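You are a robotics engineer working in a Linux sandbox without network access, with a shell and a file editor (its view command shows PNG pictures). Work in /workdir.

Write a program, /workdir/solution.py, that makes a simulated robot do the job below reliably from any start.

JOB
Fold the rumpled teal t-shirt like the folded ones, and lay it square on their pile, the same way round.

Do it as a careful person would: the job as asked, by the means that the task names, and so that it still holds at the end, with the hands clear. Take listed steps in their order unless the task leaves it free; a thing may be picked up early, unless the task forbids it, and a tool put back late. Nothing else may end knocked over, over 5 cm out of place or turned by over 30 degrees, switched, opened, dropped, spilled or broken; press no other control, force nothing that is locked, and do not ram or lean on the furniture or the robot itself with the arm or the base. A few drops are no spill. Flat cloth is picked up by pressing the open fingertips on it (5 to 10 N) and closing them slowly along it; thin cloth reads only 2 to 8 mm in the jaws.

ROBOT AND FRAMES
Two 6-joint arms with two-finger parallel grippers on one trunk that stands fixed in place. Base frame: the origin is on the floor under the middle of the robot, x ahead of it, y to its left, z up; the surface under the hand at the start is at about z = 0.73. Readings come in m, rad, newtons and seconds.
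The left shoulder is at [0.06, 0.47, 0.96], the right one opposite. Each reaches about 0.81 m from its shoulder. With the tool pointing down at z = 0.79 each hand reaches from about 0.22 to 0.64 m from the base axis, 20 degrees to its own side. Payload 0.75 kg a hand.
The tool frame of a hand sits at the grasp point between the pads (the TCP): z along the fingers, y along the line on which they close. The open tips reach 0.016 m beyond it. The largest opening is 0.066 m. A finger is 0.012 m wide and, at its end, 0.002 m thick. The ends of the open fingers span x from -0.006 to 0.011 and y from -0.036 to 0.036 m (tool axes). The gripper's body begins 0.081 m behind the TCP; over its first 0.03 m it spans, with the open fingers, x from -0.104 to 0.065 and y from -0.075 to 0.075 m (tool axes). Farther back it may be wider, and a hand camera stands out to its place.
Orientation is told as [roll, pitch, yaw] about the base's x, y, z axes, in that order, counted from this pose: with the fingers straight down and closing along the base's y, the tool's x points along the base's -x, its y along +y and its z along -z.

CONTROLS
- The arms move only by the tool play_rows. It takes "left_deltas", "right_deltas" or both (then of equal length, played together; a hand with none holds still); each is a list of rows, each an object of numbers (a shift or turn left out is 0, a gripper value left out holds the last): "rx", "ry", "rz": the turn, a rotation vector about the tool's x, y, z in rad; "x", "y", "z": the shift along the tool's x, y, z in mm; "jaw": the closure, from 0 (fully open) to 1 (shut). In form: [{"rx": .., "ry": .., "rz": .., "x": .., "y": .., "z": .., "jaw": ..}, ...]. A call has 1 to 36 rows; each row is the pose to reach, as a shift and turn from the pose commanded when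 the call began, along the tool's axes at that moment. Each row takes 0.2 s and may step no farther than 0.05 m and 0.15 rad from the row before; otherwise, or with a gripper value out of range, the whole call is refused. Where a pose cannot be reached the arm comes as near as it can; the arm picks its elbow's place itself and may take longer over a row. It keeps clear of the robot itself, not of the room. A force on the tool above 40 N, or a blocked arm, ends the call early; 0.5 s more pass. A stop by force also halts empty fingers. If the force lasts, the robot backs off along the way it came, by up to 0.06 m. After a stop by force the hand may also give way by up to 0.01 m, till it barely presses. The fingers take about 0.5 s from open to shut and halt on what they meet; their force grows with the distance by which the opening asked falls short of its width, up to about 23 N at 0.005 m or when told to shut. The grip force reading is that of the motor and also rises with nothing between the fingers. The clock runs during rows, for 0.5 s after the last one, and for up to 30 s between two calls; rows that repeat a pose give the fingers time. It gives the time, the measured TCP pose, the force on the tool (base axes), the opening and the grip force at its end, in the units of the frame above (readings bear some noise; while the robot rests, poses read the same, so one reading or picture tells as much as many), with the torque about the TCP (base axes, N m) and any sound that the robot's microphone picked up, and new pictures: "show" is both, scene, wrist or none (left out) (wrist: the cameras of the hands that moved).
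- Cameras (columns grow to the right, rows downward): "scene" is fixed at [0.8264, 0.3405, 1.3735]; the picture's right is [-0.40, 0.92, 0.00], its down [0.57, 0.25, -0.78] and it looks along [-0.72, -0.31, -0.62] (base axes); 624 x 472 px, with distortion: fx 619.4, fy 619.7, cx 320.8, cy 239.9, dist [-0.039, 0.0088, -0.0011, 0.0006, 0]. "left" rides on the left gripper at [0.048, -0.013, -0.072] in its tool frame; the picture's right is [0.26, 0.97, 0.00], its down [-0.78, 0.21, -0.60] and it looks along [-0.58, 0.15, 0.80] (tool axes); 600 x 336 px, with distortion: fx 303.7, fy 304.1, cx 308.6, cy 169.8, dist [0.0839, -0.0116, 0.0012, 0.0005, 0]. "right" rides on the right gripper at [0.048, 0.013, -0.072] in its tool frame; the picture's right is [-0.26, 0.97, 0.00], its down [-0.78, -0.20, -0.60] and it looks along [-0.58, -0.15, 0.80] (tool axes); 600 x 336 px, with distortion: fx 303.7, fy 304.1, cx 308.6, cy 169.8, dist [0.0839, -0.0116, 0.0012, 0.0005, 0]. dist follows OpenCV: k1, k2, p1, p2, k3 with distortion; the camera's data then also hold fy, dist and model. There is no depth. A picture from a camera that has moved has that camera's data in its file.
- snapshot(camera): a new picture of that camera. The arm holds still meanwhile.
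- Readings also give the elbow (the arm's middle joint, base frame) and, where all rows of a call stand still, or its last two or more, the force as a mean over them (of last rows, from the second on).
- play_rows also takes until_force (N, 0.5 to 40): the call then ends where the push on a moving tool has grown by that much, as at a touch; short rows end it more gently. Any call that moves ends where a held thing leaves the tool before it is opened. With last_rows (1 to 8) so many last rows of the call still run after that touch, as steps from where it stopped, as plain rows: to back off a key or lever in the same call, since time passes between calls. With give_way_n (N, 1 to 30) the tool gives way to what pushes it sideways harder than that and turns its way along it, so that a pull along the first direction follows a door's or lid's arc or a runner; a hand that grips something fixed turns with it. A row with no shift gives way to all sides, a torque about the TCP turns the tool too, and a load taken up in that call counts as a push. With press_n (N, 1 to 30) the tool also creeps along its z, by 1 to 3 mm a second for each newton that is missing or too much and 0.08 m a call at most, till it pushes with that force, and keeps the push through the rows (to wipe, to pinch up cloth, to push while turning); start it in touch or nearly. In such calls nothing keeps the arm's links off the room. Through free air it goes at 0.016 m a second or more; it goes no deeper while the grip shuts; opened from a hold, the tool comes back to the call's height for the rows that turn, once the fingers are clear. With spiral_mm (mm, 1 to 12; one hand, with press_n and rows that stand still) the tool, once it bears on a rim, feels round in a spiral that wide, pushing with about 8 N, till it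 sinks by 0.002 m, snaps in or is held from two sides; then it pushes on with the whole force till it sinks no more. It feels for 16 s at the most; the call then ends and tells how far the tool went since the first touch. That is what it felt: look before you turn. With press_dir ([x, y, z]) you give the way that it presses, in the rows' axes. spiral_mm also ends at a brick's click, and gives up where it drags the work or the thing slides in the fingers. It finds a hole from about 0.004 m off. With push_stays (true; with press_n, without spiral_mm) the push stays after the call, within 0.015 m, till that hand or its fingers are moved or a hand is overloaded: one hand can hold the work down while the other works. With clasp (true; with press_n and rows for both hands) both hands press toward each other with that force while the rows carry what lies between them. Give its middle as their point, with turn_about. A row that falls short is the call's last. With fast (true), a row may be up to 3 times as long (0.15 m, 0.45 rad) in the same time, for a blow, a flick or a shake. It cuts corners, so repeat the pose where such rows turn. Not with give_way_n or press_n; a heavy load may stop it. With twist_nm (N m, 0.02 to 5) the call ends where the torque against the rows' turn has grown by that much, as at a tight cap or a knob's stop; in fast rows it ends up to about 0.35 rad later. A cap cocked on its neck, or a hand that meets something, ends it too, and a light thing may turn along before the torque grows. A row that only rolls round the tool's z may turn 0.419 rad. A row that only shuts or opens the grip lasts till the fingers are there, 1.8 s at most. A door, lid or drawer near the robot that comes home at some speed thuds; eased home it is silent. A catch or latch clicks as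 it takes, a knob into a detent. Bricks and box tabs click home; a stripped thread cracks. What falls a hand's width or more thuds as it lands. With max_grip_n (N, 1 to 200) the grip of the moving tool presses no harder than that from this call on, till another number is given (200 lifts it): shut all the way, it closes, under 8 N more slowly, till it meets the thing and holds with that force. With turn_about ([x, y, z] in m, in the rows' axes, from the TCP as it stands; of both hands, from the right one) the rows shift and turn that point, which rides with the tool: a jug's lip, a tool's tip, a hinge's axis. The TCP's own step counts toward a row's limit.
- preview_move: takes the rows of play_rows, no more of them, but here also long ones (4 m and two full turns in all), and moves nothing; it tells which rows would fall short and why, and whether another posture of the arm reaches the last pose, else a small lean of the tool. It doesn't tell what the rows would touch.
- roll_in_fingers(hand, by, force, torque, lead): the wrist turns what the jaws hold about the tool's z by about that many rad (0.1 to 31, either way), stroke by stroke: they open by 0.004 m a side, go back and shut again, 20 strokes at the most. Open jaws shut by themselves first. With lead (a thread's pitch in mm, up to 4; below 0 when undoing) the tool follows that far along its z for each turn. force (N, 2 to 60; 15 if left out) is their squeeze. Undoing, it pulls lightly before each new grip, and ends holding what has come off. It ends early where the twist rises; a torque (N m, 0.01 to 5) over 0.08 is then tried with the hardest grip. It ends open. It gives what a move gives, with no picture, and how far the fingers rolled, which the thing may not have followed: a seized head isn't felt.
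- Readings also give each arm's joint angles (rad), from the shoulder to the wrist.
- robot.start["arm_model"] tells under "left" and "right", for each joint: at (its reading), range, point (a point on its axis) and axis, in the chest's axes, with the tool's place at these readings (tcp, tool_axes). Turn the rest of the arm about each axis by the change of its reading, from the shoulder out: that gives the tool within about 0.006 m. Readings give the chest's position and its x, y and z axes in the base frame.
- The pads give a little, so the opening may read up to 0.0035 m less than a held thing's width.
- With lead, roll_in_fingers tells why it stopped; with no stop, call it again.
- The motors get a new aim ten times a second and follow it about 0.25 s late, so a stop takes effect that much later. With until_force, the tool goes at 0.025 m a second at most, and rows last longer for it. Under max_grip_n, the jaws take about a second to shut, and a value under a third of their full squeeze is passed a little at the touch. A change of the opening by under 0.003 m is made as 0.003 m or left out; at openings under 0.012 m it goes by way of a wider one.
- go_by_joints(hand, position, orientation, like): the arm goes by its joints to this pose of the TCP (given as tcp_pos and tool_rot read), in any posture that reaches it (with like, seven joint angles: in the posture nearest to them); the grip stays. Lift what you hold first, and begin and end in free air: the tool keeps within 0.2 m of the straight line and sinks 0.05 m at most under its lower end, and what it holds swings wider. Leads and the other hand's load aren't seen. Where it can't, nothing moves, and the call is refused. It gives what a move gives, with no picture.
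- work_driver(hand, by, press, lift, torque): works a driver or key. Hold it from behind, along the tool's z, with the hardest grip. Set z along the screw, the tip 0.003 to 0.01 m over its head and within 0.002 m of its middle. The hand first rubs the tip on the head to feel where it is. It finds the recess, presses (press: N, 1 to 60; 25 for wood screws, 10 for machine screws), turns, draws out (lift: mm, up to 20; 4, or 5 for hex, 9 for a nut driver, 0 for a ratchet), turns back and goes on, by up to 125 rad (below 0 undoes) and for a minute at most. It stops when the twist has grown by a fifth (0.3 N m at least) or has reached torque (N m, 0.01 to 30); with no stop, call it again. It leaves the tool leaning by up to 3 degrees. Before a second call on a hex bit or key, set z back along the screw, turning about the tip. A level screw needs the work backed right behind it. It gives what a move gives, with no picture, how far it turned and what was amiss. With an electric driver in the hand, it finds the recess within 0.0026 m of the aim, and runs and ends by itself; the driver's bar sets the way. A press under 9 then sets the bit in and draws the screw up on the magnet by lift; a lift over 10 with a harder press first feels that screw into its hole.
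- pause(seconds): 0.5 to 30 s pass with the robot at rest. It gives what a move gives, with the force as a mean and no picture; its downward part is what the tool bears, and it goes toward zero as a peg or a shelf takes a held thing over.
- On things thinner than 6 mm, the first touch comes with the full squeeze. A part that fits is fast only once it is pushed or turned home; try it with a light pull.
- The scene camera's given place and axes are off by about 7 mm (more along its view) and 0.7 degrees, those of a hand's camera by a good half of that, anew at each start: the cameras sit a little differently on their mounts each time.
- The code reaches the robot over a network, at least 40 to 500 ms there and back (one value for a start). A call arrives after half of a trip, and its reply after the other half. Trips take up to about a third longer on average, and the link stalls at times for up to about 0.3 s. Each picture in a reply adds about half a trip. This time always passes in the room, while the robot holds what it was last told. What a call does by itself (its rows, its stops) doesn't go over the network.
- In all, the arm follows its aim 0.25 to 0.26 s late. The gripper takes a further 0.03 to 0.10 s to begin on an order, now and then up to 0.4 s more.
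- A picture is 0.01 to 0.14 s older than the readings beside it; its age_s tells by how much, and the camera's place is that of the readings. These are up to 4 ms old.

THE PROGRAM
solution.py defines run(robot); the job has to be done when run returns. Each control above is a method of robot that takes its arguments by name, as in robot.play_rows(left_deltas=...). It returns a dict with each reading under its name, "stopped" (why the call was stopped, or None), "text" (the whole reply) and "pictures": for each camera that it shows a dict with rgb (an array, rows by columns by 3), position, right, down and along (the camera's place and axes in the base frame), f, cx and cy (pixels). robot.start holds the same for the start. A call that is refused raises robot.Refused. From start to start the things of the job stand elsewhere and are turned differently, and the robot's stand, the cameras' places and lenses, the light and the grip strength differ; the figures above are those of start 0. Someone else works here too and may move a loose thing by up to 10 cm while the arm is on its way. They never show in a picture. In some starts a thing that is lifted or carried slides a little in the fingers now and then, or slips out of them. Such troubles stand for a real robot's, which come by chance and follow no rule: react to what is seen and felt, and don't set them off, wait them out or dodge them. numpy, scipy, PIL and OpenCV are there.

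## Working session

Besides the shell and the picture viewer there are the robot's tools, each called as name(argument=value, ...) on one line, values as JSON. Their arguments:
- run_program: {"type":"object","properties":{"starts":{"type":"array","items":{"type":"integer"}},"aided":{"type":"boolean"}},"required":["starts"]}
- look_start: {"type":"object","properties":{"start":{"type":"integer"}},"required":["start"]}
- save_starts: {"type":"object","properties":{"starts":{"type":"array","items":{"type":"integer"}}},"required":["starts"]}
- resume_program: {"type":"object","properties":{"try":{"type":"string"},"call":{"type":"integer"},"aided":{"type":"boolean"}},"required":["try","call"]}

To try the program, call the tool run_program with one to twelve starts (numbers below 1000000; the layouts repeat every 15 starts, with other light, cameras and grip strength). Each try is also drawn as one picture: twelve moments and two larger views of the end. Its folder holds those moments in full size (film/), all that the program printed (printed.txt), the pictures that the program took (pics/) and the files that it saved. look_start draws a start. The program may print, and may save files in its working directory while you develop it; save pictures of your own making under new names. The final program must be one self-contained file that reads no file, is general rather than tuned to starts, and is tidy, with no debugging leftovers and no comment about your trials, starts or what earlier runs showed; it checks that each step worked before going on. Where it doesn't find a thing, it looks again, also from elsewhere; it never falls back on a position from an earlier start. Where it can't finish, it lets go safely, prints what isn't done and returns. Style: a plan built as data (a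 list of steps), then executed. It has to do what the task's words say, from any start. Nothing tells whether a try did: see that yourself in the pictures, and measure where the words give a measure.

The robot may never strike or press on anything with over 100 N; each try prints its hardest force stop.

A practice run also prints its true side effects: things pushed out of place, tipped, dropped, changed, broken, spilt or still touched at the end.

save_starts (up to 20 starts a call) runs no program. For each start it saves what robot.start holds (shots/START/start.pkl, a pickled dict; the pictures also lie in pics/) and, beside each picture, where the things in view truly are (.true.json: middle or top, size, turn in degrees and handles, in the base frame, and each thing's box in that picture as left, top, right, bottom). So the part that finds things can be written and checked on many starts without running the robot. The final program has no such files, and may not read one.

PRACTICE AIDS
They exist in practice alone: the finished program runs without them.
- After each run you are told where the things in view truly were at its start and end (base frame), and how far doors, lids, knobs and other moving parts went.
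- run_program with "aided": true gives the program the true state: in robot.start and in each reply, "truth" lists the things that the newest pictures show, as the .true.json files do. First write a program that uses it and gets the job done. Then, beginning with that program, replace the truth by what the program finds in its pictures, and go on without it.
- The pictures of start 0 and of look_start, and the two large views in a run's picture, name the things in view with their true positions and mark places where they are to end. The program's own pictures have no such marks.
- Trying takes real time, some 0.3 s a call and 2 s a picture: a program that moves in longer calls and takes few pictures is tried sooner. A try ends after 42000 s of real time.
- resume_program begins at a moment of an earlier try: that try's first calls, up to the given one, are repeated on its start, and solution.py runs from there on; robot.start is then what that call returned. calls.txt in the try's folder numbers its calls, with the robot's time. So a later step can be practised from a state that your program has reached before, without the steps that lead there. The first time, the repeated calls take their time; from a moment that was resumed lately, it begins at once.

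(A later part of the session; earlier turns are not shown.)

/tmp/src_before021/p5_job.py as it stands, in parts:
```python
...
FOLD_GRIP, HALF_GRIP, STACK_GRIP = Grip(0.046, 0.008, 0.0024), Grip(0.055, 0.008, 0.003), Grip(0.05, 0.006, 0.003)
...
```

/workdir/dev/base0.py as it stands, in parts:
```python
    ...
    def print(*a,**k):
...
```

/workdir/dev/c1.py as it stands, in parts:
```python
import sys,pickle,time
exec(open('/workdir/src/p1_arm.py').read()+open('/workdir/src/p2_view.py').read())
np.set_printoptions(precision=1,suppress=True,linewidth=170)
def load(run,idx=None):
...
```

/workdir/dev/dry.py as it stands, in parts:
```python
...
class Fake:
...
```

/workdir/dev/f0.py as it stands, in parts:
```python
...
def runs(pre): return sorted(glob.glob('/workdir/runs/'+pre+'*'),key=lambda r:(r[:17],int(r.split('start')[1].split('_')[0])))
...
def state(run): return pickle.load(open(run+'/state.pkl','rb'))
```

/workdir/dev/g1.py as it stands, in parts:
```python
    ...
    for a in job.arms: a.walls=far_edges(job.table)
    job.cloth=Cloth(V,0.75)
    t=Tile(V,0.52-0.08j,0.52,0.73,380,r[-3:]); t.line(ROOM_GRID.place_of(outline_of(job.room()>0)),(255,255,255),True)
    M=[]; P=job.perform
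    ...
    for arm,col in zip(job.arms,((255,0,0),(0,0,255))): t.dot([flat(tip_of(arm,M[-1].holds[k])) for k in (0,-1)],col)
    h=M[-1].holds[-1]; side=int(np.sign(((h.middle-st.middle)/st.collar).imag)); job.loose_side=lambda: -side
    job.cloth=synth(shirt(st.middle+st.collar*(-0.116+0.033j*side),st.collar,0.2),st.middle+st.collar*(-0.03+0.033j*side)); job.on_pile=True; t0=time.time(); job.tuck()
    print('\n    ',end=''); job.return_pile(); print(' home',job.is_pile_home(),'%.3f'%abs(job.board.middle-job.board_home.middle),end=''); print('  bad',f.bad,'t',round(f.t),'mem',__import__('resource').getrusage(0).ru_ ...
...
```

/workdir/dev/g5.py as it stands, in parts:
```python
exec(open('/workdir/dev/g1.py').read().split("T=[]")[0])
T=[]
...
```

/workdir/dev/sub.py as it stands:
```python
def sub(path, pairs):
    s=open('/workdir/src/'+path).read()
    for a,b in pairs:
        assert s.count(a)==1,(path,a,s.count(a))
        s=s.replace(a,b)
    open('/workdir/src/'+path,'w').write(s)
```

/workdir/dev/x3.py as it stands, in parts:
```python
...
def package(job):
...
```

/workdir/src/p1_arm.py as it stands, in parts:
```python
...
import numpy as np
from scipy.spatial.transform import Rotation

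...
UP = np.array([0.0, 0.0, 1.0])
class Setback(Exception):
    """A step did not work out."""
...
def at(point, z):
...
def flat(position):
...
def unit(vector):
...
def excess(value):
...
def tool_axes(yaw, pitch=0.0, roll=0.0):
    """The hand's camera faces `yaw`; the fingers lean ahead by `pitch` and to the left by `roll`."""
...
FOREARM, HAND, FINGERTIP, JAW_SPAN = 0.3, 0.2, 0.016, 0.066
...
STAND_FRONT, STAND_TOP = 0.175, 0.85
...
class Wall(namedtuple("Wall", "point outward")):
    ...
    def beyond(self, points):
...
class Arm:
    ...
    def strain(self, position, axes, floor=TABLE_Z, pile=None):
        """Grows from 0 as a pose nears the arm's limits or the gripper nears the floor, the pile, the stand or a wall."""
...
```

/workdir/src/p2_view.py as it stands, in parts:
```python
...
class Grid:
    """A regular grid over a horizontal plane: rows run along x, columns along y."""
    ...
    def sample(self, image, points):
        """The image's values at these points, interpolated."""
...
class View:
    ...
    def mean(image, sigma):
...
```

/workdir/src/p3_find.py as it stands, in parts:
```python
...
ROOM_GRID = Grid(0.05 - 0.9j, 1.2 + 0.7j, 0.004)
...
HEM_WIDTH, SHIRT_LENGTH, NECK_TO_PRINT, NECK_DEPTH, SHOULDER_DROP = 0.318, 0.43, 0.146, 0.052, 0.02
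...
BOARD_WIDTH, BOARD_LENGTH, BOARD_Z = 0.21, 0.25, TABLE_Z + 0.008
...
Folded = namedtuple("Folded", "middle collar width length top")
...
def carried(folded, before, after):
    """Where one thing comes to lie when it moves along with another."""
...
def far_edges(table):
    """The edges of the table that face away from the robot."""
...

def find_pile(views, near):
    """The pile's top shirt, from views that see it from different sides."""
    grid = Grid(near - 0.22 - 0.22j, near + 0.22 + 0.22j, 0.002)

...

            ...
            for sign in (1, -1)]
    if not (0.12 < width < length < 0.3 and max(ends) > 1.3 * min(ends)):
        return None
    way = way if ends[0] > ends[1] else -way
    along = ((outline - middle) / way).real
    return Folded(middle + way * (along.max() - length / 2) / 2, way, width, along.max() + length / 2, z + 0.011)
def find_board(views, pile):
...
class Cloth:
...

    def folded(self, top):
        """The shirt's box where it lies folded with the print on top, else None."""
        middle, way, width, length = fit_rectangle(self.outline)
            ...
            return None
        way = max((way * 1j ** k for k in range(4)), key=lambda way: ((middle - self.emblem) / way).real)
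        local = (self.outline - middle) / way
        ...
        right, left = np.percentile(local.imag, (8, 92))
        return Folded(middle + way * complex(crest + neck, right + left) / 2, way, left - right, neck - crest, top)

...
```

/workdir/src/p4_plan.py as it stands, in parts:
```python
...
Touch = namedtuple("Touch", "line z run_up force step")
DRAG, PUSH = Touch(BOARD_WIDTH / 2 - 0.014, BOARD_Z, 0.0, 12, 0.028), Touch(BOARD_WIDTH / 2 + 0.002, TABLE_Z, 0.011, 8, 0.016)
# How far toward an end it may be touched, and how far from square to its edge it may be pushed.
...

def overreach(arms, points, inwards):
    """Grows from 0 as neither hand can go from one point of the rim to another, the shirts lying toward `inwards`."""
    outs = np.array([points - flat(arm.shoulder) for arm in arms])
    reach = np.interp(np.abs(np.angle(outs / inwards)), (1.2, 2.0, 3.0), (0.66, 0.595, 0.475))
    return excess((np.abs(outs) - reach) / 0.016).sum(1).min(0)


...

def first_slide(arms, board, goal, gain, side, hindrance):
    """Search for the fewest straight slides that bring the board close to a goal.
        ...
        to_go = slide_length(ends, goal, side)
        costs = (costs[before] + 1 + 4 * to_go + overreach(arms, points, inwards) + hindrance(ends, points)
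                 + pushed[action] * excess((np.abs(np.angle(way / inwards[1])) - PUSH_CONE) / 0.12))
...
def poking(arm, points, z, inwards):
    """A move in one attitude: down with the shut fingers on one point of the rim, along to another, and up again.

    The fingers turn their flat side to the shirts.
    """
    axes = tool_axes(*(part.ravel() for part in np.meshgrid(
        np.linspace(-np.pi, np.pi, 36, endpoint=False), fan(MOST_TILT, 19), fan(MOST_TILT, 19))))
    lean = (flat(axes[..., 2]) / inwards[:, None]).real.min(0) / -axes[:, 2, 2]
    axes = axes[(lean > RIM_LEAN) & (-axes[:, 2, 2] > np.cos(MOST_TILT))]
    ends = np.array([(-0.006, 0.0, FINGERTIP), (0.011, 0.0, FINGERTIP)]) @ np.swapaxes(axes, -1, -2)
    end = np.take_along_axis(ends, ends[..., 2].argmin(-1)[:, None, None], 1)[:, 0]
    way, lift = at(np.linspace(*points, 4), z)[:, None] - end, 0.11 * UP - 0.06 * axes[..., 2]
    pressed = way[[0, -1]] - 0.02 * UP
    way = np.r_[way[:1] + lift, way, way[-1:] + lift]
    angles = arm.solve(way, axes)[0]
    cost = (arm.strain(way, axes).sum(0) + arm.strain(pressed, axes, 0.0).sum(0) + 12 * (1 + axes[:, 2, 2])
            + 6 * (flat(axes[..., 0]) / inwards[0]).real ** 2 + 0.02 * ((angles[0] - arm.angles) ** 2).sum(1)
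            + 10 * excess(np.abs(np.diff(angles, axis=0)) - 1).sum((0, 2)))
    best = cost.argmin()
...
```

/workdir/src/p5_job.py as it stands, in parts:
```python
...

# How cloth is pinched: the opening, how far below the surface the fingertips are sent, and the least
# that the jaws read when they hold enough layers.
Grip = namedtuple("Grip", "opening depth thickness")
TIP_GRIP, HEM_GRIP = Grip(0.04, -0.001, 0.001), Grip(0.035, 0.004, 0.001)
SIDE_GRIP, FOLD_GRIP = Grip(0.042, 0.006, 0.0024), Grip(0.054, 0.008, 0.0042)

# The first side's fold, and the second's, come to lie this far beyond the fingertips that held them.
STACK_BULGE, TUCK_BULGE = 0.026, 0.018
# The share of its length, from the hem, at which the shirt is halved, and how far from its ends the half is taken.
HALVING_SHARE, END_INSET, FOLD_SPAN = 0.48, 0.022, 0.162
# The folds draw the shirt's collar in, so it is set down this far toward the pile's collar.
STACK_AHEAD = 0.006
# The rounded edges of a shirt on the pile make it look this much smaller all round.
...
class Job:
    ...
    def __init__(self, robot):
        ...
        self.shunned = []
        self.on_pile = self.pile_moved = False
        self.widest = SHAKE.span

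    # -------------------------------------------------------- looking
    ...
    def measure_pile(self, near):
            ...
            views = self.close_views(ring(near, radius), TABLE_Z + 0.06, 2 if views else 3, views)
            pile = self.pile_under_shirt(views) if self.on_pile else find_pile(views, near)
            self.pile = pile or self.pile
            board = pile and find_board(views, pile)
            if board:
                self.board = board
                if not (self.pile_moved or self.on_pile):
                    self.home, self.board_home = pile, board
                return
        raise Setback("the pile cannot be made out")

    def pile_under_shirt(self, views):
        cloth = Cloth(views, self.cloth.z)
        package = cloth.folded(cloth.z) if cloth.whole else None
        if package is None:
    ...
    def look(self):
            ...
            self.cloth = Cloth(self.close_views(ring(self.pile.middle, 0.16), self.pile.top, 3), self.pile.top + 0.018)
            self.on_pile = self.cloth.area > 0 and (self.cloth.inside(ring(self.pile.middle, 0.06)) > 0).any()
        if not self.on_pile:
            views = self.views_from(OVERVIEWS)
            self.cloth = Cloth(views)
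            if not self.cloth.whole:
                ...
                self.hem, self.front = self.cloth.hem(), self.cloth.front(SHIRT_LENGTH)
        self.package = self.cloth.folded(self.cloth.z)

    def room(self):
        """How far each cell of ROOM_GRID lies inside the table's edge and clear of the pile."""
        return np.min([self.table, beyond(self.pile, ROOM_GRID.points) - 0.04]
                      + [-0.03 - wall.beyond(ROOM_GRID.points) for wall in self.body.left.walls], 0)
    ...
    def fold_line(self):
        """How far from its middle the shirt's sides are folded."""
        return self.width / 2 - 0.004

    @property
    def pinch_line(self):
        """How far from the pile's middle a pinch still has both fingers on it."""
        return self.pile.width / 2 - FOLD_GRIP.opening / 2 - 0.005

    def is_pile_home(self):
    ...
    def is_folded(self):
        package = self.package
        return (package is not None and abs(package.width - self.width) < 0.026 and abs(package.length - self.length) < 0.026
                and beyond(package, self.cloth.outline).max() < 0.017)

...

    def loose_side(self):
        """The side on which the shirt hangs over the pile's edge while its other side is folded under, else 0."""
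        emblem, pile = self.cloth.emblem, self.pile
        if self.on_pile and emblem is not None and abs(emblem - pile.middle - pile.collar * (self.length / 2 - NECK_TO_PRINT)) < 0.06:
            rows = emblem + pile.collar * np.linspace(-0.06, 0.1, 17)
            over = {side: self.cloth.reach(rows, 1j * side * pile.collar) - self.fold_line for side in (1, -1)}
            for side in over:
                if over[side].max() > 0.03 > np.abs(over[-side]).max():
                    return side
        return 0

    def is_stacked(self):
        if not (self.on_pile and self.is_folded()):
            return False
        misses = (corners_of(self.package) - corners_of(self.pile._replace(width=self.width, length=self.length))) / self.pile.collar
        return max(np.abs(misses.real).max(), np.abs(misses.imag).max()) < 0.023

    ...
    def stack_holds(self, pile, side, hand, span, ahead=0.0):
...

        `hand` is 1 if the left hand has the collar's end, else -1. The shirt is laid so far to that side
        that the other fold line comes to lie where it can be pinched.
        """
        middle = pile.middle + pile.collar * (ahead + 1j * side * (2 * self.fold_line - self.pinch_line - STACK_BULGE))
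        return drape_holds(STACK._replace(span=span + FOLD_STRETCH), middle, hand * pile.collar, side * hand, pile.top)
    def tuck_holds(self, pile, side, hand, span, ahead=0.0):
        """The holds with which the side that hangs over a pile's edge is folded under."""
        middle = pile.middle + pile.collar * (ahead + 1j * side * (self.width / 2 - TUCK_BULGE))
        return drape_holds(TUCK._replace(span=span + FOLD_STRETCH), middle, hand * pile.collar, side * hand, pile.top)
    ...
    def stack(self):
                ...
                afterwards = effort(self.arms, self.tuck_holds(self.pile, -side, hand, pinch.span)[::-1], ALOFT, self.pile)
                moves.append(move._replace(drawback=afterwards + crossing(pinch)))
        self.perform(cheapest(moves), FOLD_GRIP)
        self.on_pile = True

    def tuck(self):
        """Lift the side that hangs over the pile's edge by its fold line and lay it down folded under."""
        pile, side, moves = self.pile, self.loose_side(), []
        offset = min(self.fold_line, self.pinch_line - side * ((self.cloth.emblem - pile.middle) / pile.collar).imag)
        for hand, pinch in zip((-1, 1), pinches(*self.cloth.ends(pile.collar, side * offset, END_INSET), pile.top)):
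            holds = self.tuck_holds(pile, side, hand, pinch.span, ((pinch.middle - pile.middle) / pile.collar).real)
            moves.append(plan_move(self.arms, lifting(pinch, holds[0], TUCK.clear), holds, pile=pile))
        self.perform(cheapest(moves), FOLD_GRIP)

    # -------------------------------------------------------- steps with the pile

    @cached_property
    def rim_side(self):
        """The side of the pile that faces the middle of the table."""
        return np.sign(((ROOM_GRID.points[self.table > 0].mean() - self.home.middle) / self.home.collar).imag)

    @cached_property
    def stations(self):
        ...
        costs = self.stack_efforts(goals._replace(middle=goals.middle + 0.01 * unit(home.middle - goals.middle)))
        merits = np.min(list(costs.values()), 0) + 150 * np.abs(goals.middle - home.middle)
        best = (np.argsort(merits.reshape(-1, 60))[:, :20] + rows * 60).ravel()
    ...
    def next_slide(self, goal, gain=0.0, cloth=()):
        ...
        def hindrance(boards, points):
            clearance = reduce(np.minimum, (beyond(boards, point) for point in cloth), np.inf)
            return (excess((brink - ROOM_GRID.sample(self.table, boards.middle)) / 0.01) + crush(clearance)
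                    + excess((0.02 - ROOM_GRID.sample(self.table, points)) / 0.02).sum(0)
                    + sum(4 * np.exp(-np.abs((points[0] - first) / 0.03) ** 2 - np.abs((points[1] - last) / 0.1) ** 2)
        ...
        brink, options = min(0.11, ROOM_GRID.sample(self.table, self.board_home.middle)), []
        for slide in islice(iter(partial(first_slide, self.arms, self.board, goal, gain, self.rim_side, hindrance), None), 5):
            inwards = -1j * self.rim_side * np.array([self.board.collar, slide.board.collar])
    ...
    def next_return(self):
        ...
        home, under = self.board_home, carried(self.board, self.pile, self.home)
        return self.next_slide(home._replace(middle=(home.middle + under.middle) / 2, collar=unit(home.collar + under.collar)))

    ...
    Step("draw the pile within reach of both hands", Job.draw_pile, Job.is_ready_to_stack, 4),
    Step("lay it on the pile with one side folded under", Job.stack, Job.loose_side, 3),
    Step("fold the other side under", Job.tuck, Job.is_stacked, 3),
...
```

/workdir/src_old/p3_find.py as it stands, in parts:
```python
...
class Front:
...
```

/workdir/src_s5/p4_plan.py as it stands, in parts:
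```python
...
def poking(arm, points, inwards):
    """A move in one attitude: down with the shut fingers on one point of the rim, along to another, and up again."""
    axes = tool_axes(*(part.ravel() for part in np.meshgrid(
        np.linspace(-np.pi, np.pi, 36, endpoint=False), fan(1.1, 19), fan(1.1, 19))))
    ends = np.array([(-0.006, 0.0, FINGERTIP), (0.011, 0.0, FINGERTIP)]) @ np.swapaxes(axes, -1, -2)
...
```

View /workdir/runs/036_start133/film.png

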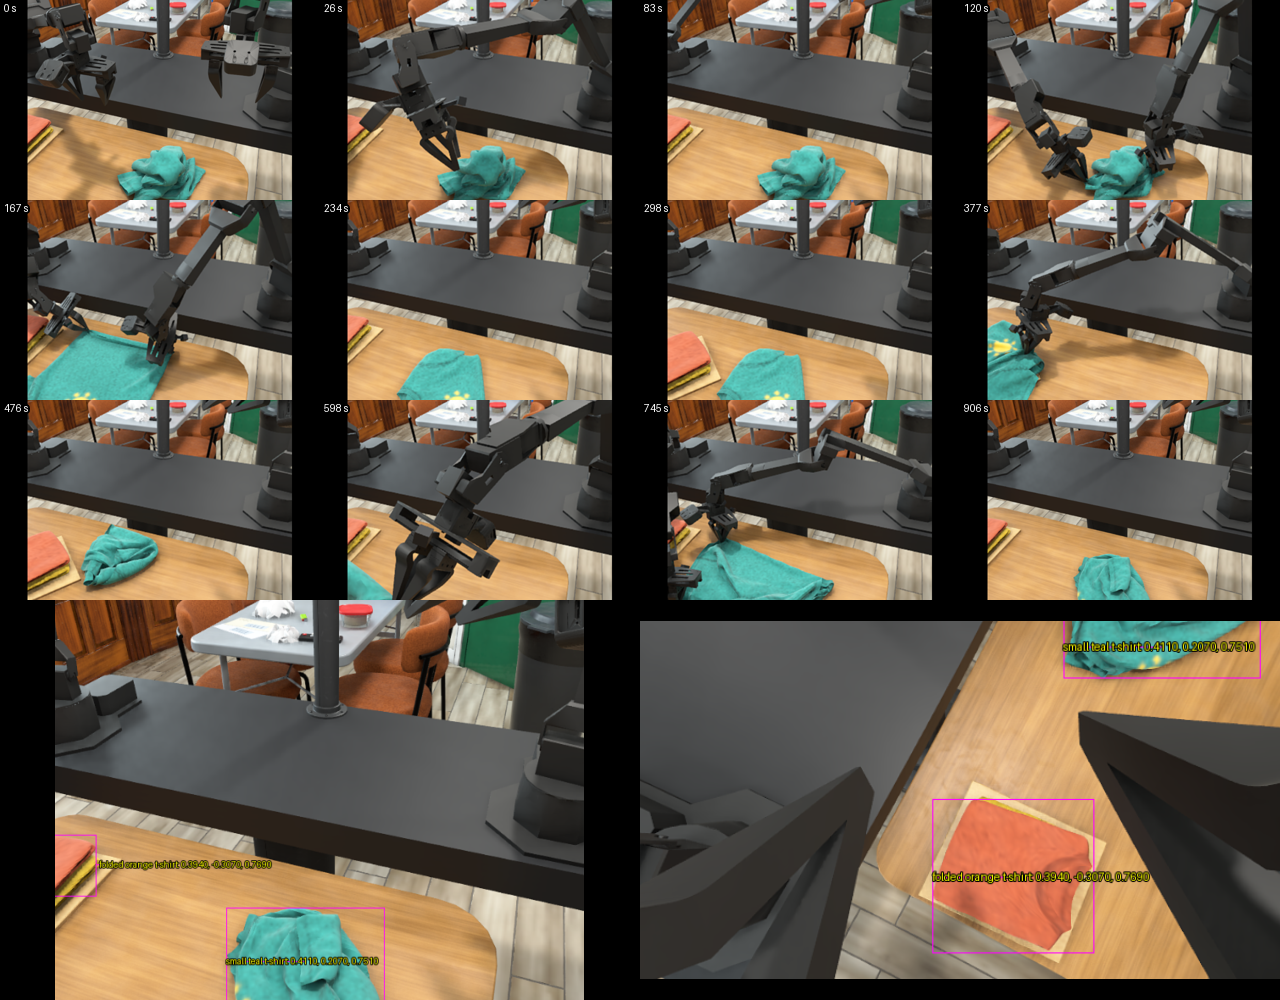

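```bash
cd /workdir; cp -r src src_s7; cat > /tmp/e.py <<'E'
exec(open('/workdir/dev/sub.py').read())
sub('p1_arm.py',[('from scipy.spatial','from scipy.ndimage import map_coordinates\nfrom scipy.spatial')])
sub('p3_find.py',[
('''def find_pile(views, near):
    """The pile's top shirt, from views that see it from different sides."""''','''def find_pile(views, near, collar=None):
    """The pile's top shirt, from views that see it from different sides; `collar` is its rough way, if known."""'''),
('''    if not (0.12 < width < length < 0.3 and max(ends) > 1.3 * min(ends)):
        return None
    way = way if ends[0] > ends[1] else -way
''','''    if not (0.12 < width < length < 0.3 and (collar or max(ends) > 1.3 * min(ends))):
        return None
    way *= np.sign((way / collar).real if collar else ends[0] - ends[1])
'''),
('''    def folded(self, top):
        """The shirt's box where it lies folded with the print on top, else None."""''','''    def folded(self, collar):
        """The shirt's box where it lies folded with the print on top and the collar roughly this way, else None."""'''),
('''key=lambda way: ((middle - self.emblem) / way).real)''','''key=lambda way: ((middle - self.emblem + 0.06 * collar) / way).real)'''),
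('way, left - right, neck - crest, top)','way, left - right, neck - crest, self.z)'),
])
sub('p4_plan.py',[
('''def overreach(arms, points, inwards):
    """Grows from 0 as neither hand can go from one point of the rim to another, the shirts lying toward `inwards`."""
    outs = np.array([points - flat(arm.shoulder) for arm in arms])
    reach = np.interp(np.abs(np.angle(outs / inwards)), (1.2, 2.0, 3.0), (0.66, 0.595, 0.475))
    return excess((np.abs(outs) - reach) / 0.016).sum(1).min(0)
''','''def rim_attitudes(inwards, count):
    """Attitudes for the shut fingers at the rim, the shirts lying toward `inwards`; how awkward each is, and the
    way up from there. The fingers had best turn their flat side to the shirts."""
    axes = tool_axes(*(part.ravel() for part in np.meshgrid(
        np.linspace(-np.pi, np.pi, 2 * count - 2, endpoint=False), fan(MOST_TILT, count), fan(MOST_TILT, count))))
    lean = (flat(axes[..., 2]) / inwards[:, None]).real.min(0) / -axes[:, 2, 2]
    axes = axes[(lean > RIM_LEAN) & (-axes[:, 2, 2] > np.cos(MOST_TILT))]
    return axes, 12 * (1 + axes[:, 2, 2]) + 6 * (flat(axes[..., 0]) / inwards[0]).real ** 2, 0.11 * UP - 0.06 * axes[..., 2]


class RimReach:
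    """Maps of how hard it is for each hand to touch the rim, one for each way that the shirts may lie from there."""

    GRID, WAYS = Grid(0.17 - 0.65j, 0.9 + 0.25j, 0.03), 18

    def __init__(self, arms):
        self.maps = np.zeros((len(arms), self.WAYS + 1, *self.GRID.shape))
        for k, inward in enumerate(np.exp(1j * np.linspace(-np.pi, np.pi, self.WAYS + 1))):
            axes, awkward, lift = rim_attitudes(np.array([inward]), 7)
            down = at(self.GRID.points, BOARD_Z)[..., None, :] - FINGERTIP * axes[..., 2]
            for own, arm in zip(self.maps, arms):
                own[k] = np.sqrt((3 * arm.strain(down, axes) + arm.strain(down + lift, axes) + awkward / 2).min(-1))

    def effort(self, points, inwards):
        """How hard it is for the better hand to go from one point of the rim to another."""
        index = (points - self.GRID.low) / self.GRID.cell
        where = np.broadcast_arrays((np.angle(inwards) / np.pi + 1) * self.WAYS / 2, index.real, index.imag)
        return np.min([(map_coordinates(own, where, order=1, mode="nearest") ** 2).sum(0) for own in self.maps], 0)
'''),
('def first_slide(arms, board, goal, gain, side, hindrance):','def first_slide(reach, board, goal, gain, side, hindrance):'),
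('costs = (costs[before] + 1 + 4 * to_go + overreach(arms, points, inwards) + hindrance(ends, points)','costs = (costs[before] + 0.5 + 4 * to_go + 0.4 * reach.effort(points, inwards) + hindrance(ends, points)'),
('''    """A move in one attitude: down with the shut fingers on one point of the rim, along to another, and up again.

    The fingers turn their flat side to the shirts.
    """
    axes = tool_axes(*(part.ravel() for part in np.meshgrid(
        np.linspace(-np.pi, np.pi, 36, endpoint=False), fan(MOST_TILT, 19), fan(MOST_TILT, 19))))
    lean = (flat(axes[..., 2]) / inwards[:, None]).real.min(0) / -axes[:, 2, 2]
    axes = axes[(lean > RIM_LEAN) & (-axes[:, 2, 2] > np.cos(MOST_TILT))]
''','''    """A move in one attitude: down with the shut fingers on one point of the rim, along to another, and up again."""
    axes, awkward, lift = rim_attitudes(inwards, 19)
'''),
('''    way, lift = at(np.linspace(*points, 4), z)[:, None] - end, 0.11 * UP - 0.06 * axes[..., 2]
''','''    way = at(np.linspace(*points, 4), z)[:, None] - end
'''),
('''.sum(0) + 12 * (1 + axes[:, 2, 2])
            + 6 * (flat(axes[..., 0]) / inwards[0]).real ** 2 + 0.02 * ((angles[0] - arm.angles) ** 2).sum(1)
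            + 10 * excess(np.abs(np.diff(angles, axis=0)) - 1).sum((0, 2)))''','''.sum(0) + awkward
            + 0.02 * ((angles[0] - arm.angles) ** 2).sum(1) + 10 * excess(np.abs(np.diff(angles, axis=0)) - 1).sum((0, 2)))'''),
('TABLE_Z, 0.011, 8, 0.016)','TABLE_Z, 0.011, 5, 0.016)'),
])
sub('p5_job.py',[
('''# How cloth is pinched: the opening, how far below the surface the fingertips are sent, and the least
# that the jaws read when they hold enough layers.''','''# How cloth is pinched: the opening, how far below the surface the fingertips are sent, and the least
# that the jaws read when they hold enough layers.'''),
('SIDE_GRIP, FOLD_GRIP = Grip(0.042, 0.006, 0.0024), Grip(0.054, 0.008, 0.0042)',
 'SIDE_GRIP, STACK_GRIP, TUCK_GRIP = Grip(0.042, 0.006, 0.0024), Grip(0.054, 0.008, 0.0042), Grip(0.046, 0.007, 0.0024)'),
('''# The first side's fold, and the second's, come to lie this far beyond the fingertips that held them.
STACK_BULGE, TUCK_BULGE = 0.026, 0.018
''','''# Counted outward from the pile's side: the line at which the first side is taken, with the shirt in the middle, and
# where it is let go; the same for the second side, which is taken where it lies. The first fold rolls inward then.
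STACK_TAKE, STACK_LEAVE, TUCK_TAKE, TUCK_LEAVE = -0.016, 0.005, -0.04, -0.017
'''),
('STACK_AHEAD = 0.006','STACK_AHEAD = 0.014'),
('''        self.on_pile = self.pile_moved = False
''','''        self.on_pile = self.pile_moved = False
        self.loose = 0
'''),
('''            pile = self.pile_under_shirt(views) if self.on_pile else find_pile(views, near)
            self.pile = pile or self.pile
            board = pile and find_board(views, pile)
            if board:
                self.board = board
                if not (self.pile_moved or self.on_pile):
                    self.home, self.board_home = pile, board
                return
        raise Setback("the pile cannot be made out")
''','''            pile = self.pile_under_shirt(views) if self.on_pile else find_pile(views, near, self.pile and self.pile.collar)
            if pile:
                board = find_board(views, pile)
                guess = carried(self.board, self.pile, pile) if self.board else pile._replace(width=BOARD_WIDTH, length=BOARD_LENGTH)
                self.pile, self.board = pile, board or guess
                if board:
                    break
        if not pile:
            raise Setback("the pile cannot be made out")
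        if not (self.pile_moved or self.on_pile):
            self.home, self.board_home = self.pile, self.board
'''),
('cloth.folded(cloth.z) if cloth.whole else None','cloth.folded(self.pile.collar) if cloth.whole else None'),
('''(self.cloth.inside(ring(self.pile.middle, 0.06)) > 0).any()
        if not self.on_pile:''','''(self.cloth.inside(ring(self.pile.middle, 0.06)) > 0).any()
        if self.on_pile:
            self.package = self.cloth.folded(self.pile.collar)
        else:'''),
('''        self.package = self.cloth.folded(self.cloth.z)
''',''),
('''clear of the pile."""
        return np.min([self.table, beyond(self.pile, ROOM_GRID.points) - 0.04]''','''clear of the pile and its way home."""
        return np.min([self.table] + [beyond(board, ROOM_GRID.points) - 0.025 for board in self.lane(self.home) + [self.board]]'''),
('''        """How far from its middle the shirt's sides are folded."""
        return self.width / 2 - 0.004

    @property
    def pinch_line(self):
        """How far from the pile's middle a pinch still has both fingers on it."""
        return self.pile.width / 2 - FOLD_GRIP.opening / 2 - 0.005
''','''        """How far from its middle the shirt's first side is folded."""
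        return self.width / 2 + STACK_TAKE
'''),
('''        return (package is not None and abs(package.width - self.width) < 0.026 and abs(package.length - self.length) < 0.026
                and beyond(package, self.cloth.outline).max() < 0.017)''','''        return (package is not None and abs(package.width - self.width) < 0.028 and abs(package.length - self.length) < 0.03
                and beyond(package, self.cloth.outline).max() < 0.02)'''),
('''    def loose_side(self):
        """The side on which the shirt hangs over the pile's edge while its other side is folded under, else 0."""
        emblem, pile = self.cloth.emblem, self.pile
        if self.on_pile and emblem is not None and abs(emblem - pile.middle - pile.collar * (self.length / 2 - NECK_TO_PRINT)) < 0.06:
            rows = emblem + pile.collar * np.linspace(-0.06, 0.1, 17)
            over = {side: self.cloth.reach(rows, 1j * side * pile.collar) - self.fold_line for side in (1, -1)}
            for side in over:
                if over[side].max() > 0.03 > np.abs(over[-side]).max():
                    return side
        return 0

    def is_stacked(self):
        if not (self.on_pile and self.is_folded()):
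            return False
''','''    def is_half_stacked(self):
        """Whether the shirt lies on the pile with one side folded under and the print still over toward that side."""
        emblem, pile = self.cloth.emblem, self.pile
        if not (self.on_pile and self.loose) or emblem is None:
            return False
        place = (emblem - pile.middle) / pile.collar - (self.length / 2 - NECK_TO_PRINT)
        folded = self.cloth.reach(emblem + pile.collar * np.linspace(-0.04, 0.08, 13), -1j * self.loose * pile.collar)
        return abs(place.real) < 0.05 and 0.012 < -self.loose * place.imag < 0.08 and np.abs(folded - self.fold_line).max() < 0.045

    def is_stacked(self):
        if self.is_half_stacked() or not self.is_folded():
            return False
'''),
('np.abs(misses.imag).max()) < 0.023','np.abs(misses.imag).max()) < 0.032'),
('''        `hand` is 1 if the left hand has the collar's end, else -1. The shirt is laid so far to that side
        that the other fold line comes to lie where it can be pinched.
        """
        middle = pile.middle + pile.collar * (ahead + 1j * side * (2 * self.fold_line - self.pinch_line - STACK_BULGE))''','''        `hand` is 1 if the left hand has the collar's end, else -1. The shirt is laid so far to that side
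        that the other fold line comes to lie where it can be pinched.
        """
        middle = pile.middle + pile.collar * (ahead + 1j * side * (self.width / 2 + STACK_LEAVE))'''),
('(self.width / 2 - TUCK_BULGE))','(self.width / 2 + TUCK_LEAVE))'),
('''                moves.append(move._replace(drawback=afterwards + crossing(pinch)))
        self.perform(cheapest(moves), FOLD_GRIP)
        self.on_pile = True
''','''                moves.append(move._replace(drawback=afterwards + crossing(pinch)))
        move = cheapest(moves)
        self.perform(move, STACK_GRIP)
        self.on_pile, self.loose = True, -np.sign(((move.holds[-1].middle - self.pile.middle) / self.pile.collar).imag)
'''),
('''        """Lift the side that hangs over the pile's edge by its fold line and lay it down folded under."""
        pile, side, moves = self.pile, self.loose_side(), []
        offset = min(self.fold_line, self.pinch_line - side * ((self.cloth.emblem - pile.middle) / pile.collar).imag)
        for hand, pinch in zip((-1, 1), pinches(*self.cloth.ends(pile.collar, side * offset, END_INSET), pile.top)):
            holds = self.tuck_holds(pile, side, hand, pinch.span, ((pinch.middle - pile.middle) / pile.collar).real)
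            moves.append(plan_move(self.arms, lifting(pinch, holds[0], TUCK.clear), holds, pile=pile))
        self.perform(cheapest(moves), FOLD_GRIP)
''','''        """Lift the side that hangs over the pile's edge by its fold line and lay it down folded under.

        The fingertips keep off the pile's rounded edges, by which they would push its top shirt about.
        """
        pile, side, moves = self.pile, self.loose, []
        emblem = (self.cloth.emblem - pile.middle) / pile.collar
        offset = min(self.width / 2 + 0.003, self.width / 2 + TUCK_TAKE - side * emblem.imag)
        ends = (self.cloth.ends(pile.collar, side * offset, END_INSET) - pile.middle) / pile.collar
        ends = np.clip(ends.real, 0.026 - self.length / 2, self.length / 2 - 0.036) + 1j * ends.imag
        ahead = ends.real.mean() + np.clip(self.length / 2 - NECK_TO_PRINT + 0.004 - emblem.real, -0.015, 0.015)
        for hand, pinch in zip((-1, 1), pinches(*pile.middle + pile.collar * ends, pile.top)):
            holds = self.tuck_holds(pile, side, hand, pinch.span, ahead)
            moves.append(plan_move(self.arms, lifting(pinch, holds[0], TUCK.clear), holds, pile=pile))
        self.perform(cheapest(moves), TUCK_GRIP)
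'''),
('''    @cached_property
    def stations(self):''','''    @cached_property
    def rim_reach(self):
        return RimReach(self.arms)

    @cached_property
    def stations(self):'''),
('''        merits = np.min(''','''        rim = goals.middle + goals.collar * (np.array([[-0.05], [0.05]]) + 1j * self.rim_side * PUSH.line)
        leaving = excess(np.sqrt(self.rim_reach.effort(rim, -1j * self.rim_side * goals.collar)) - 1.5)
        costs = {key: cost + leaving for key, cost in costs.items()}
        merits = np.min('''),
('''            return (excess((brink - ROOM_GRID.sample(self.table, boards.middle)) / 0.01) + crush(clearance)
''','''            nearest = boards.middle.real - (np.abs(boards.collar.real) * BOARD_LENGTH + np.abs(boards.collar.imag) * BOARD_WIDTH) / 2
            return (excess((brink - ROOM_GRID.sample(self.table, boards.middle)) / 0.01) + crush(clearance)
                    + excess((STAND_FRONT + 0.055 - nearest) / 0.01)
'''),
('partial(first_slide, self.arms, self.board','partial(first_slide, self.rim_reach, self.board'),
('''        return self.next_slide(home._replace(middle=(home.middle + under.middle) / 2, collar=unit(home.collar + under.collar)))''',
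'''        return self.next_slide(home._replace(middle=(home.middle + under.middle) / 2, collar=unit(home.collar + under.collar)))'''),
('Job.stack, Job.loose_side, 3)','Job.stack, Job.is_half_stacked, 3)'),
])
E
python /tmp/e.py
python - <<'E'
s=open('/workdir/dev/g1.py').read()
s=s.replace("job.loose_side=lambda: -side","job.loose=-side").replace("-0.116+0.033j*side","-0.116+0.038j*side").replace("-0.03+0.033j*side","-0.03+0.038j*side")
s=s.replace("    job.cloth=Cloth(V,0.75)\n","    job.cloth=Cloth(V,0.75); t0=time.time(); job.rim_reach; print('rim %.0fs '%(time.time()-t0),end='')\n")
open('/workdir/dev/g1.py','w').write(s)
E
ls runs/011*/log.pkl | wc -l; time bash dev/g1.sh 105 106 107 109 108 112 113 116
```

```text
12
rim 3s 105 eff 2.2  2.9+5 (4s)  2.0+0 (6s)  2.5+11 (21s)
     <1942 0.54,-0.14 110> [Dr2 0.63,-0.16 45] <559 0.56,-0.12 110> [Pr1 0.72,-0.21 72] <832 0.54,-0.14 110> [Dr3 0.58,-0.18 92] <75 0.54,-0.14 110> [Pr1 0.67,-0.17 93] <248 0.54,-0.14 110> [Dr1 0.55,-0.15 111] clear 0.038  3.4+1 (2s)  2.6+0 (1s)
     [Pr2 0.68,-0.17 91] [Dr1 0.61,-0.17 77] [Pr2 0.71,-0.29 69] [Dr1 0.71,-0.22 52] [Pr2 0.77,-0.23 51] home True 0.005  bad 0 t 325 mem 364
rim 2s 106 eff 0.4  0.7+0 (3s)  1.1+0 (5s)  0.9+7 (19s)
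     <611 0.42,-0.16 -17> [Dr2 0.42,-0.20 -10] <41 0.42,-0.16 -17> [Dl1 0.42,-0.16 -17] <1 0.42,-0.16 -17> clear 0.068  5.8+0 (1s)  0.5+0 (0s)
     [Pl1 0.42,-0.23 -0] [Pr1 0.42,-0.36 -3] home True 0.003  bad 0 t 203 mem 384
rim 3s 107 eff 0.1  0.3+0 (3s)  1.1+0 (4s)  1.1+14 (21s)
     <1979 0.40,-0.14 -27> [Dr1 0.38,-0.34 -0] <500 0.40,-0.14 -27> [Dr1 0.38,-0.21 -15] <46 0.40,-0.14 -27> [Dl1 0.39,-0.15 -21] <3 0.40,-0.14 -27> clear 0.043  3.4+0 (1s)  1.0+0 (0s)
     [Pl2 0.38,-0.25 -6] [Pr1 0.38,-0.41 -9] [Pr1 0.37,-0.50 4] home True 0.003  bad 0 t 236 mem 388
rim 4s 109 eff 1.0  1.4+7 (3s)  2.0+0 (6s)  2.5+21 (25s)
     <3740 0.40,-0.12 -14> [Dr1 0.64,-0.34 43] <1994 0.40,-0.12 -14> [Dr1 0.52,-0.27 25] <682 0.40,-0.12 -14> [Dr1 0.41,-0.16 11] <49 0.40,-0.12 -14> [Dl1 0.42,-0.13 2] <14 0.40,-0.12 -14> [Pl7 0.45,-0.20 -3] <52 0.40,-0.12 -14> [Dl1 0.39,-0.12 -9] <2 0.40,-0.12 -14> clear 0.045  2.9+2 (1s)  2.7+0 (0s)
     [Dl3 0.48,-0.03 -1] [Pl5 0.56,-0.16 10] [Pr2 0.67,-0.25 24] [Pr1 0.73,-0.33 40] [Pr1 0.80,-0.35 45] home True 0.009  bad 0 t 337 mem 394
rim 3s 108 eff 0.0  0.4+0 (4s)  1.1+0 (5s)  1.4+13 (20s)
     <2083 0.36,-0.20 -60> [Dr1 0.38,-0.38 -18] <458 0.36,-0.20 -60> [Dr1 0.39,-0.29 -30] <71 0.36,-0.20 -60> [Dl3 0.38,-0.21 -34] <3 0.36,-0.20 -60> clear 0.035  12.5+0 (1s)  0.3+0 (1s)
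     [Pl8 0.38,-0.30 -30] [Pr1 0.38,-0.43 -10] [Pr1 0.41,-0.51 -3] home True 0.004  bad 0 t 234 mem 362
rim 3s 112 eff 5.2  5.8+8 (3s)  1.6+0 (6s)  4.9+21 (24s)
     <3669 0.42,-0.14 -12> [Dr1 0.62,-0.36 41] <1999 0.42,-0.14 -12> [Dr1 0.52,-0.27 21] <611 0.42,-0.14 -12> [Dr1 0.42,-0.18 11] <60 0.42,-0.14 -12> [Pl1 0.43,-0.19 12] <98 0.42,-0.14 -12> [Dl1 0.42,-0.14 1] clear 0.044  5.6+4 (1s)  3.7+0 (1s)
     [Dl2 0.48,-0.05 -1] [Pl8 0.56,-0.18 14] [Pr1 0.66,-0.28 29] [Pr1 0.77,-0.36 48] [Pr1 0.78,-0.37 48] home True 0.001  bad 0 t 321 mem 384
rim 2s 113 eff 2.3  2.7+0 (3s)  1.1+0 (5s)  0.6+8 (21s)
     <347 0.42,-0.16 -13> [Dr1 0.38,-0.18 -1] <30 0.42,-0.16 -13> [Dl1 0.42,-0.16 -10] clear 0.050  9.8+1 (1s)  1.1+0 (1s)
     [Pl2 0.40,-0.23 1] [Pr1 0.37,-0.30 2] home True 0.005  bad 0 t 200 mem 390
rim 3s 116 eff 91.1  0.5+7 (0s)  0.2+0 (3s)  1.4+0 (6s)  0.9+6 (23s)
     <397 0.42,-0.16 -17> [Dr1 0.41,-0.22 -7] <52 0.42,-0.16 -17> [Dl1 0.42,-0.15 -16] clear 0.069  8.3+0 (1s)  0.5+0 (0s)
     [Pl4 0.44,-0.24 -6] [Pr1 0.44,-0.31 -2] home True 0.003  bad 0 t 222 mem 393
real	2m43.094s
user	5m2.240s
sys	0m18.145s
```

```bash
cd /workdir; cat > dev/g11.py <<'E'
exec(open('/workdir/dev/g1.py').read().split("T=[]")[0])
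r=runs('011_start106')[0]; log,arms,views=load(r); S=state(r)
f=Fake(globals(),log[0]); job=Job(f); job.views_from(OVERVIEWS[-1:])
for m,a in [(0.44-0.2j,-45),(0.42-0.19j,-39),(0.45-0.18j,-32),(0.42-0.16j,-17),(0.42-0.14j,-12),(0.38-0.2j,-60),(0.54-0.14j,110),(0.449-0.18j,121),(0.48-0.18j,106),(0.5-0.14j,106),(0.45-0.14j,91),(0.49-0.08j,91),(0.45-0.08j,76),(0.47-0.06j,61),(0.45+0.02j,46)]:
    c=np.exp(1j*np.radians(a)); s=f'{m} {a}:'
    for x in (-0.1,0,0.1):
        p=m+c*(x+1j*PUSH.line); pts=np.array([p,p-0.05j*c]); inw=np.array([-1j*c]*2)
        s+='  map %.1f true %.1f'%(job.rim_reach.effort(pts[:,None],inw[:,None])[0],min(poking(arm,pts,0.73,inw).effort for arm in job.arms))
    print(s)
E
python dev/g11.py
```

```text
(0.44-0.2j) -45:  map 5.0 true 2.1  map 188.1 true 141.7  map 220.5 true 162.5
(0.42-0.19j) -39:  map 1.8 true 1.5  map 144.4 true 89.9  map 184.8 true 113.3
(0.45-0.18j) -32:  map 1.5 true 1.4  map 126.6 true 103.3  map 353.0 true 199.8
(0.42-0.16j) -17:  map 1.3 true 0.9  map 2.2 true 3.2  map 159.4 true 118.7
(0.42-0.14j) -12:  map 1.4 true 0.9  map 1.6 true 1.7  map 91.9 true 103.5
(0.38-0.2j) -60:  map 3.7 true 2.6  map 26.6 true 16.2  map 17.7 true 18.0
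(0.54-0.14j) 110:  map 2.0 true 1.4  map 1.9 true 1.1  map 1.6 true 0.9
(0.449-0.18j) 121:  map 2.1 true 1.6  map 2.1 true 1.6  map 3.1 true 3.1
(0.48-0.18j) 106:  map 2.0 true 1.6  map 2.0 true 1.2  map 1.6 true 1.1
(0.5-0.14j) 106:  map 2.0 true 1.3  map 1.7 true 1.1  map 1.5 true 1.0
(0.45-0.14j) 91:  map 1.5 true 1.1  map 1.3 true 1.0  map 1.3 true 1.0
(0.49-0.08j) 91:  map 1.3 true 1.0  map 1.2 true 1.0  map 1.2 true 1.0
(0.45-0.08j) 76:  map 1.5 true 1.0  map 1.4 true 1.0  map 1.4 true 1.0
(0.47-0.06j) 61:  map 1.5 true 0.9  map 1.4 true 0.9  map 1.5 true 0.9
(0.45+0.02j) 46:  map 2.4 true 1.4  map 1.6 true 1.2  map 1.7 true 1.2
```

```bash
cd /workdir; cat > /tmp/e.py <<'E'
exec(open('/workdir/dev/sub.py').read())
sub('p5_job.py',[
('''        rim = goals.middle + goals.collar * (np.array([[-0.05], [0.05]]) + 1j * self.rim_side * PUSH.line)
        leaving = excess(np.sqrt(self.rim_reach.effort(rim, -1j * self.rim_side * goals.collar)) - 1.5)
        costs = {key: cost + leaving for key, cost in costs.items()}
''',''),
])
E
python /tmp/e.py
cat > dev/g12.py <<'E'
# returns from given stations
exec(open('/workdir/dev/g1.py').read().split("T=[]")[0])
for spec in sys.argv[1:]:
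    s,m,a=spec.split(':'); r=runs('011_start'+s)[0]; log,arms,views=load(r); S=state(r)
    f=Fake(globals(),log[0]); job=Job(f); job.table=S['table']; job.pile=job.home=Folded(*S['pile']); job.board=job.board_home=Folded(job.pile.middle+job.pile.collar*(0.005+0.005j),job.pile.collar,0.21,0.25,0.738); job.views_from(OVERVIEWS[-1:])
    for x in job.arms: x.walls=far_edges(job.table)
    p=job.pile._replace(middle=complex(m),collar=np.exp(1j*np.radians(int(a)))); job.board=carried(job.board,job.pile,p); job.pile=p
    rnd=np.random.default_rng(2); print(spec,end='')
    def slide(sl,mv):
        e=sl.board; n=e._replace(middle=e.middle+0.008*complex(*rnd.normal(size=2)),collar=e.collar*np.exp(0.12j*rnd.normal()))
        print(' [%s%.0f%s %.2f,%.2f %.0f]'%('PD'[sl.touch is DRAG]+next(iter(mv.poses[0])).name[0],mv.effort,'*'*len(job.shunned),n.middle.real,n.middle.imag,np.degrees(np.angle(n.collar))),end=''); job.shunned.clear()
        job.pile,job.board=carried(job.pile,job.board,n),n
    job.slide=slide; job.measure_pile=lambda near:None; job.return_pile(); print(job.is_pile_home(),flush=True)
E
(python dev/g12.py 112:0.449-0.18j:121 112:0.39+0.01j:104 112:0.384-0.136j:-15 109:0.48-0.2j:106 105:0.52-0.12j:115 > /tmp/c.txt & python dev/g12.py 106:0.46-0.17j:-35 107:0.45-0.19j:-50 108:0.46-0.18j:-45 113:0.47-0.18j:-40 116:0.46-0.15j:-35 > /tmp/d.txt; wait); cat /tmp/c.txt /tmp/d.txt; bash dev/g1.sh 105 106 107 109 108 112 113 116
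```

```text
112:0.449-0.18j:121 [Pr2* 0.56,-0.11 100] [Dr1 0.46,-0.14 97] [Pr1 0.58,-0.17 77] [Pr2 0.64,-0.22 63] [Pr3 0.71,-0.35 56] [Pr2 0.77,-0.37 46]True
112:0.39+0.01j:104 [Dr2 0.39,-0.11 117] [Pr8 0.47,-0.02 116] [Pl1 0.57,0.01 92] [Dr1 0.45,-0.09 87] [Pr1 0.56,-0.19 78] [Pr2 0.67,-0.27 56] [Pr3 0.77,-0.38 55]True
112:0.384-0.136j:-15 [Dl2 0.49,-0.03 -13] [Pl1 0.49,-0.14 16] [Pr1 0.60,-0.23 30] [Pr1 0.71,-0.30 38] [Pr1 0.77,-0.39 51]True
109:0.48-0.2j:106 [Pr1 0.58,-0.19 77] [Pr3 0.66,-0.26 67] [Pr2 0.73,-0.40 61] [Dr1 0.79,-0.34 47]True
105:0.52-0.12j:115 [Pr1 0.65,-0.13 94] [Dr1 0.56,-0.11 84] [Pr2 0.67,-0.20 74] [Pr2 0.71,-0.27 68] [Dr1 0.70,-0.21 52] [Pr3 0.77,-0.23 45]True
106:0.46-0.17j:-35 [Pl2 0.43,-0.25 -18] [Pr1 0.40,-0.34 4] [Dr1 0.43,-0.35 1]True
107:0.45-0.19j:-50 [Pl4 0.40,-0.29 -29] [Pr1 0.37,-0.37 -9] [Pr1 0.37,-0.50 2]True
108:0.46-0.18j:-45 [Pl2 0.41,-0.27 -22] [Pr1 0.43,-0.39 -7] [Pr1 0.42,-0.50 6]True
113:0.47-0.18j:-40 [Pl3 0.43,-0.27 -20] [Pr1 0.39,-0.29 0] [Dr1 0.38,-0.29 4]True
116:0.46-0.15j:-35 [Pl2 0.43,-0.26 -14] [Pr1 0.42,-0.31 4] [Dr1 0.44,-0.31 0]True
rim 4s 105 eff 2.2  2.9+5 (4s)  2.0+0 (7s)  2.5+11 (26s)
     <1942 0.54,-0.14 110> [Dr2 0.63,-0.16 45] <559 0.56,-0.12 110> [Pr1 0.72,-0.21 72] <832 0.54,-0.14 110> [Dr3 0.58,-0.18 92] <75 0.54,-0.14 110> [Pr1 0.67,-0.17 93] <248 0.54,-0.14 110> [Dr1 0.55,-0.15 111] clear 0.038  3.4+1 (1s)  2.6+0 (0s)
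     [Pr2 0.68,-0.17 91] [Dr1 0.61,-0.17 77] [Pr2 0.71,-0.29 69] [Dr1 0.71,-0.22 52] [Pr2 0.77,-0.23 51] home True 0.005  bad 0 t 325 mem 364
rim 3s 106 eff 0.4  0.7+0 (3s)  1.1+0 (6s)  0.7+5 (22s)
     <612 0.44,-0.16 -32> [Dr1 0.38,-0.23 -9] <73 0.44,-0.16 -32> [Dl1 0.44,-0.17 -30] clear 0.026  3.6+1 (1s)  0.4+0 (0s)
     [Pl2 0.41,-0.24 -9] [Pr1 0.43,-0.35 3] home True 0.005  bad 0 t 211 mem 386
rim 3s 107 eff 0.1  0.3+0 (3s)  1.1+0 (6s)  1.0+7 (20s)
     <1981 0.42,-0.20 -57> [Dr1 0.39,-0.39 -22] <457 0.42,-0.20 -57> [Dr1 0.39,-0.26 -35] <44 0.42,-0.20 -57> [Dl2 0.42,-0.21 -49] clear 0.027  1.0+0 (1s)  0.4+0 (1s)
     [Pl3 0.39,-0.27 -36] [Pr1 0.38,-0.39 -21] [Pr1 0.37,-0.50 -1] home True 0.003  bad 0 t 232 mem 391
rim 3s 109 eff 1.0  1.4+7 (3s)  2.0+0 (6s)  2.5+21 (24s)
     <3740 0.40,-0.12 -14> [Dr1 0.64,-0.34 43] <1994 0.40,-0.12 -14> [Dr1 0.52,-0.27 25] <682 0.40,-0.12 -14> [Dr1 0.41,-0.16 11] <49 0.40,-0.12 -14> [Dl1 0.42,-0.13 2] <14 0.40,-0.12 -14> [Pl7 0.45,-0.20 -3] <52 0.40,-0.12 -14> [Dl1 0.39,-0.12 -9] <2 0.40,-0.12 -14> clear 0.045  2.9+2 (1s)  2.7+0 (0s)
     [Dl3 0.48,-0.03 -1] [Pl5 0.56,-0.16 10] [Pr2 0.67,-0.25 24] [Pr1 0.73,-0.33 40] [Pr1 0.80,-0.35 45] home True 0.009  bad 0 t 337 mem 392
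rim 3s 108 eff 0.0  0.4+0 (3s)  1.1+0 (6s)  1.0+8 (25s)
     <2086 0.44,-0.20 -45> [Dr1 0.40,-0.38 -21] <452 0.44,-0.20 -45> [Dr1 0.39,-0.29 -23] <117 0.44,-0.20 -45> [Dr1 0.39,-0.27 -20] <93 0.44,-0.20 -45> [Dl2 0.42,-0.24 -31] <19 0.44,-0.20 -45> [Dl2 0.44,-0.22 -40] clear 0.034  1.8+0 (1s)  0.6+0 (0s)
     [Pl3 0.40,-0.29 -21] [Pr1 0.41,-0.45 -13] [Pr1 0.41,-0.52 -1] home True 0.006  bad 0 t 265 mem 362
rim 4s 112 eff 5.2  5.8+8 (4s)  1.6+0 (7s)  4.9+21 (25s)
     <3669 0.42,-0.14 -12> [Dr1 0.62,-0.36 41] <1999 0.42,-0.14 -12> [Dr1 0.52,-0.27 21] <611 0.42,-0.14 -12> [Dr1 0.42,-0.18 11] <60 0.42,-0.14 -12> [Pl1 0.43,-0.19 12] <98 0.42,-0.14 -12> [Dl1 0.42,-0.14 1] clear 0.044  5.6+4 (1s)  3.7+0 (0s)
     [Dl2 0.48,-0.05 -1] [Pl8 0.56,-0.18 14] [Pr1 0.66,-0.28 29] [Pr1 0.77,-0.36 48] [Pr1 0.78,-0.37 48] home True 0.001  bad 0 t 321 mem 384
rim 3s 113 eff 2.3  2.7+0 (3s)  1.1+0 (6s)  0.6+4 (21s)
     <348 0.44,-0.18 -43> [Dr1 0.37,-0.24 -12] <75 0.44,-0.18 -43> [Dl1 0.44,-0.18 -37] clear 0.036  8.0+0 (1s)  0.4+0 (0s)
     [Pl1 0.39,-0.26 -12] [Pr1 0.38,-0.30 1] home True 0.005  bad 0 t 200 mem 389
rim 3s 116 eff 91.1  0.5+7 (0s)  0.2+0 (3s)  1.4+0 (5s)  0.9+4 (21s)
     <398 0.44,-0.16 -32> [Dr1 0.39,-0.21 -12] <37 0.44,-0.16 -32> [Dl1 0.44,-0.16 -30] clear 0.041  7.6+1 (1s)  0.4+0 (1s)
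     [Pl1 0.41,-0.24 -10] [Pr1 0.44,-0.31 -3] home True 0.004  bad 0 t 232 mem 392
```

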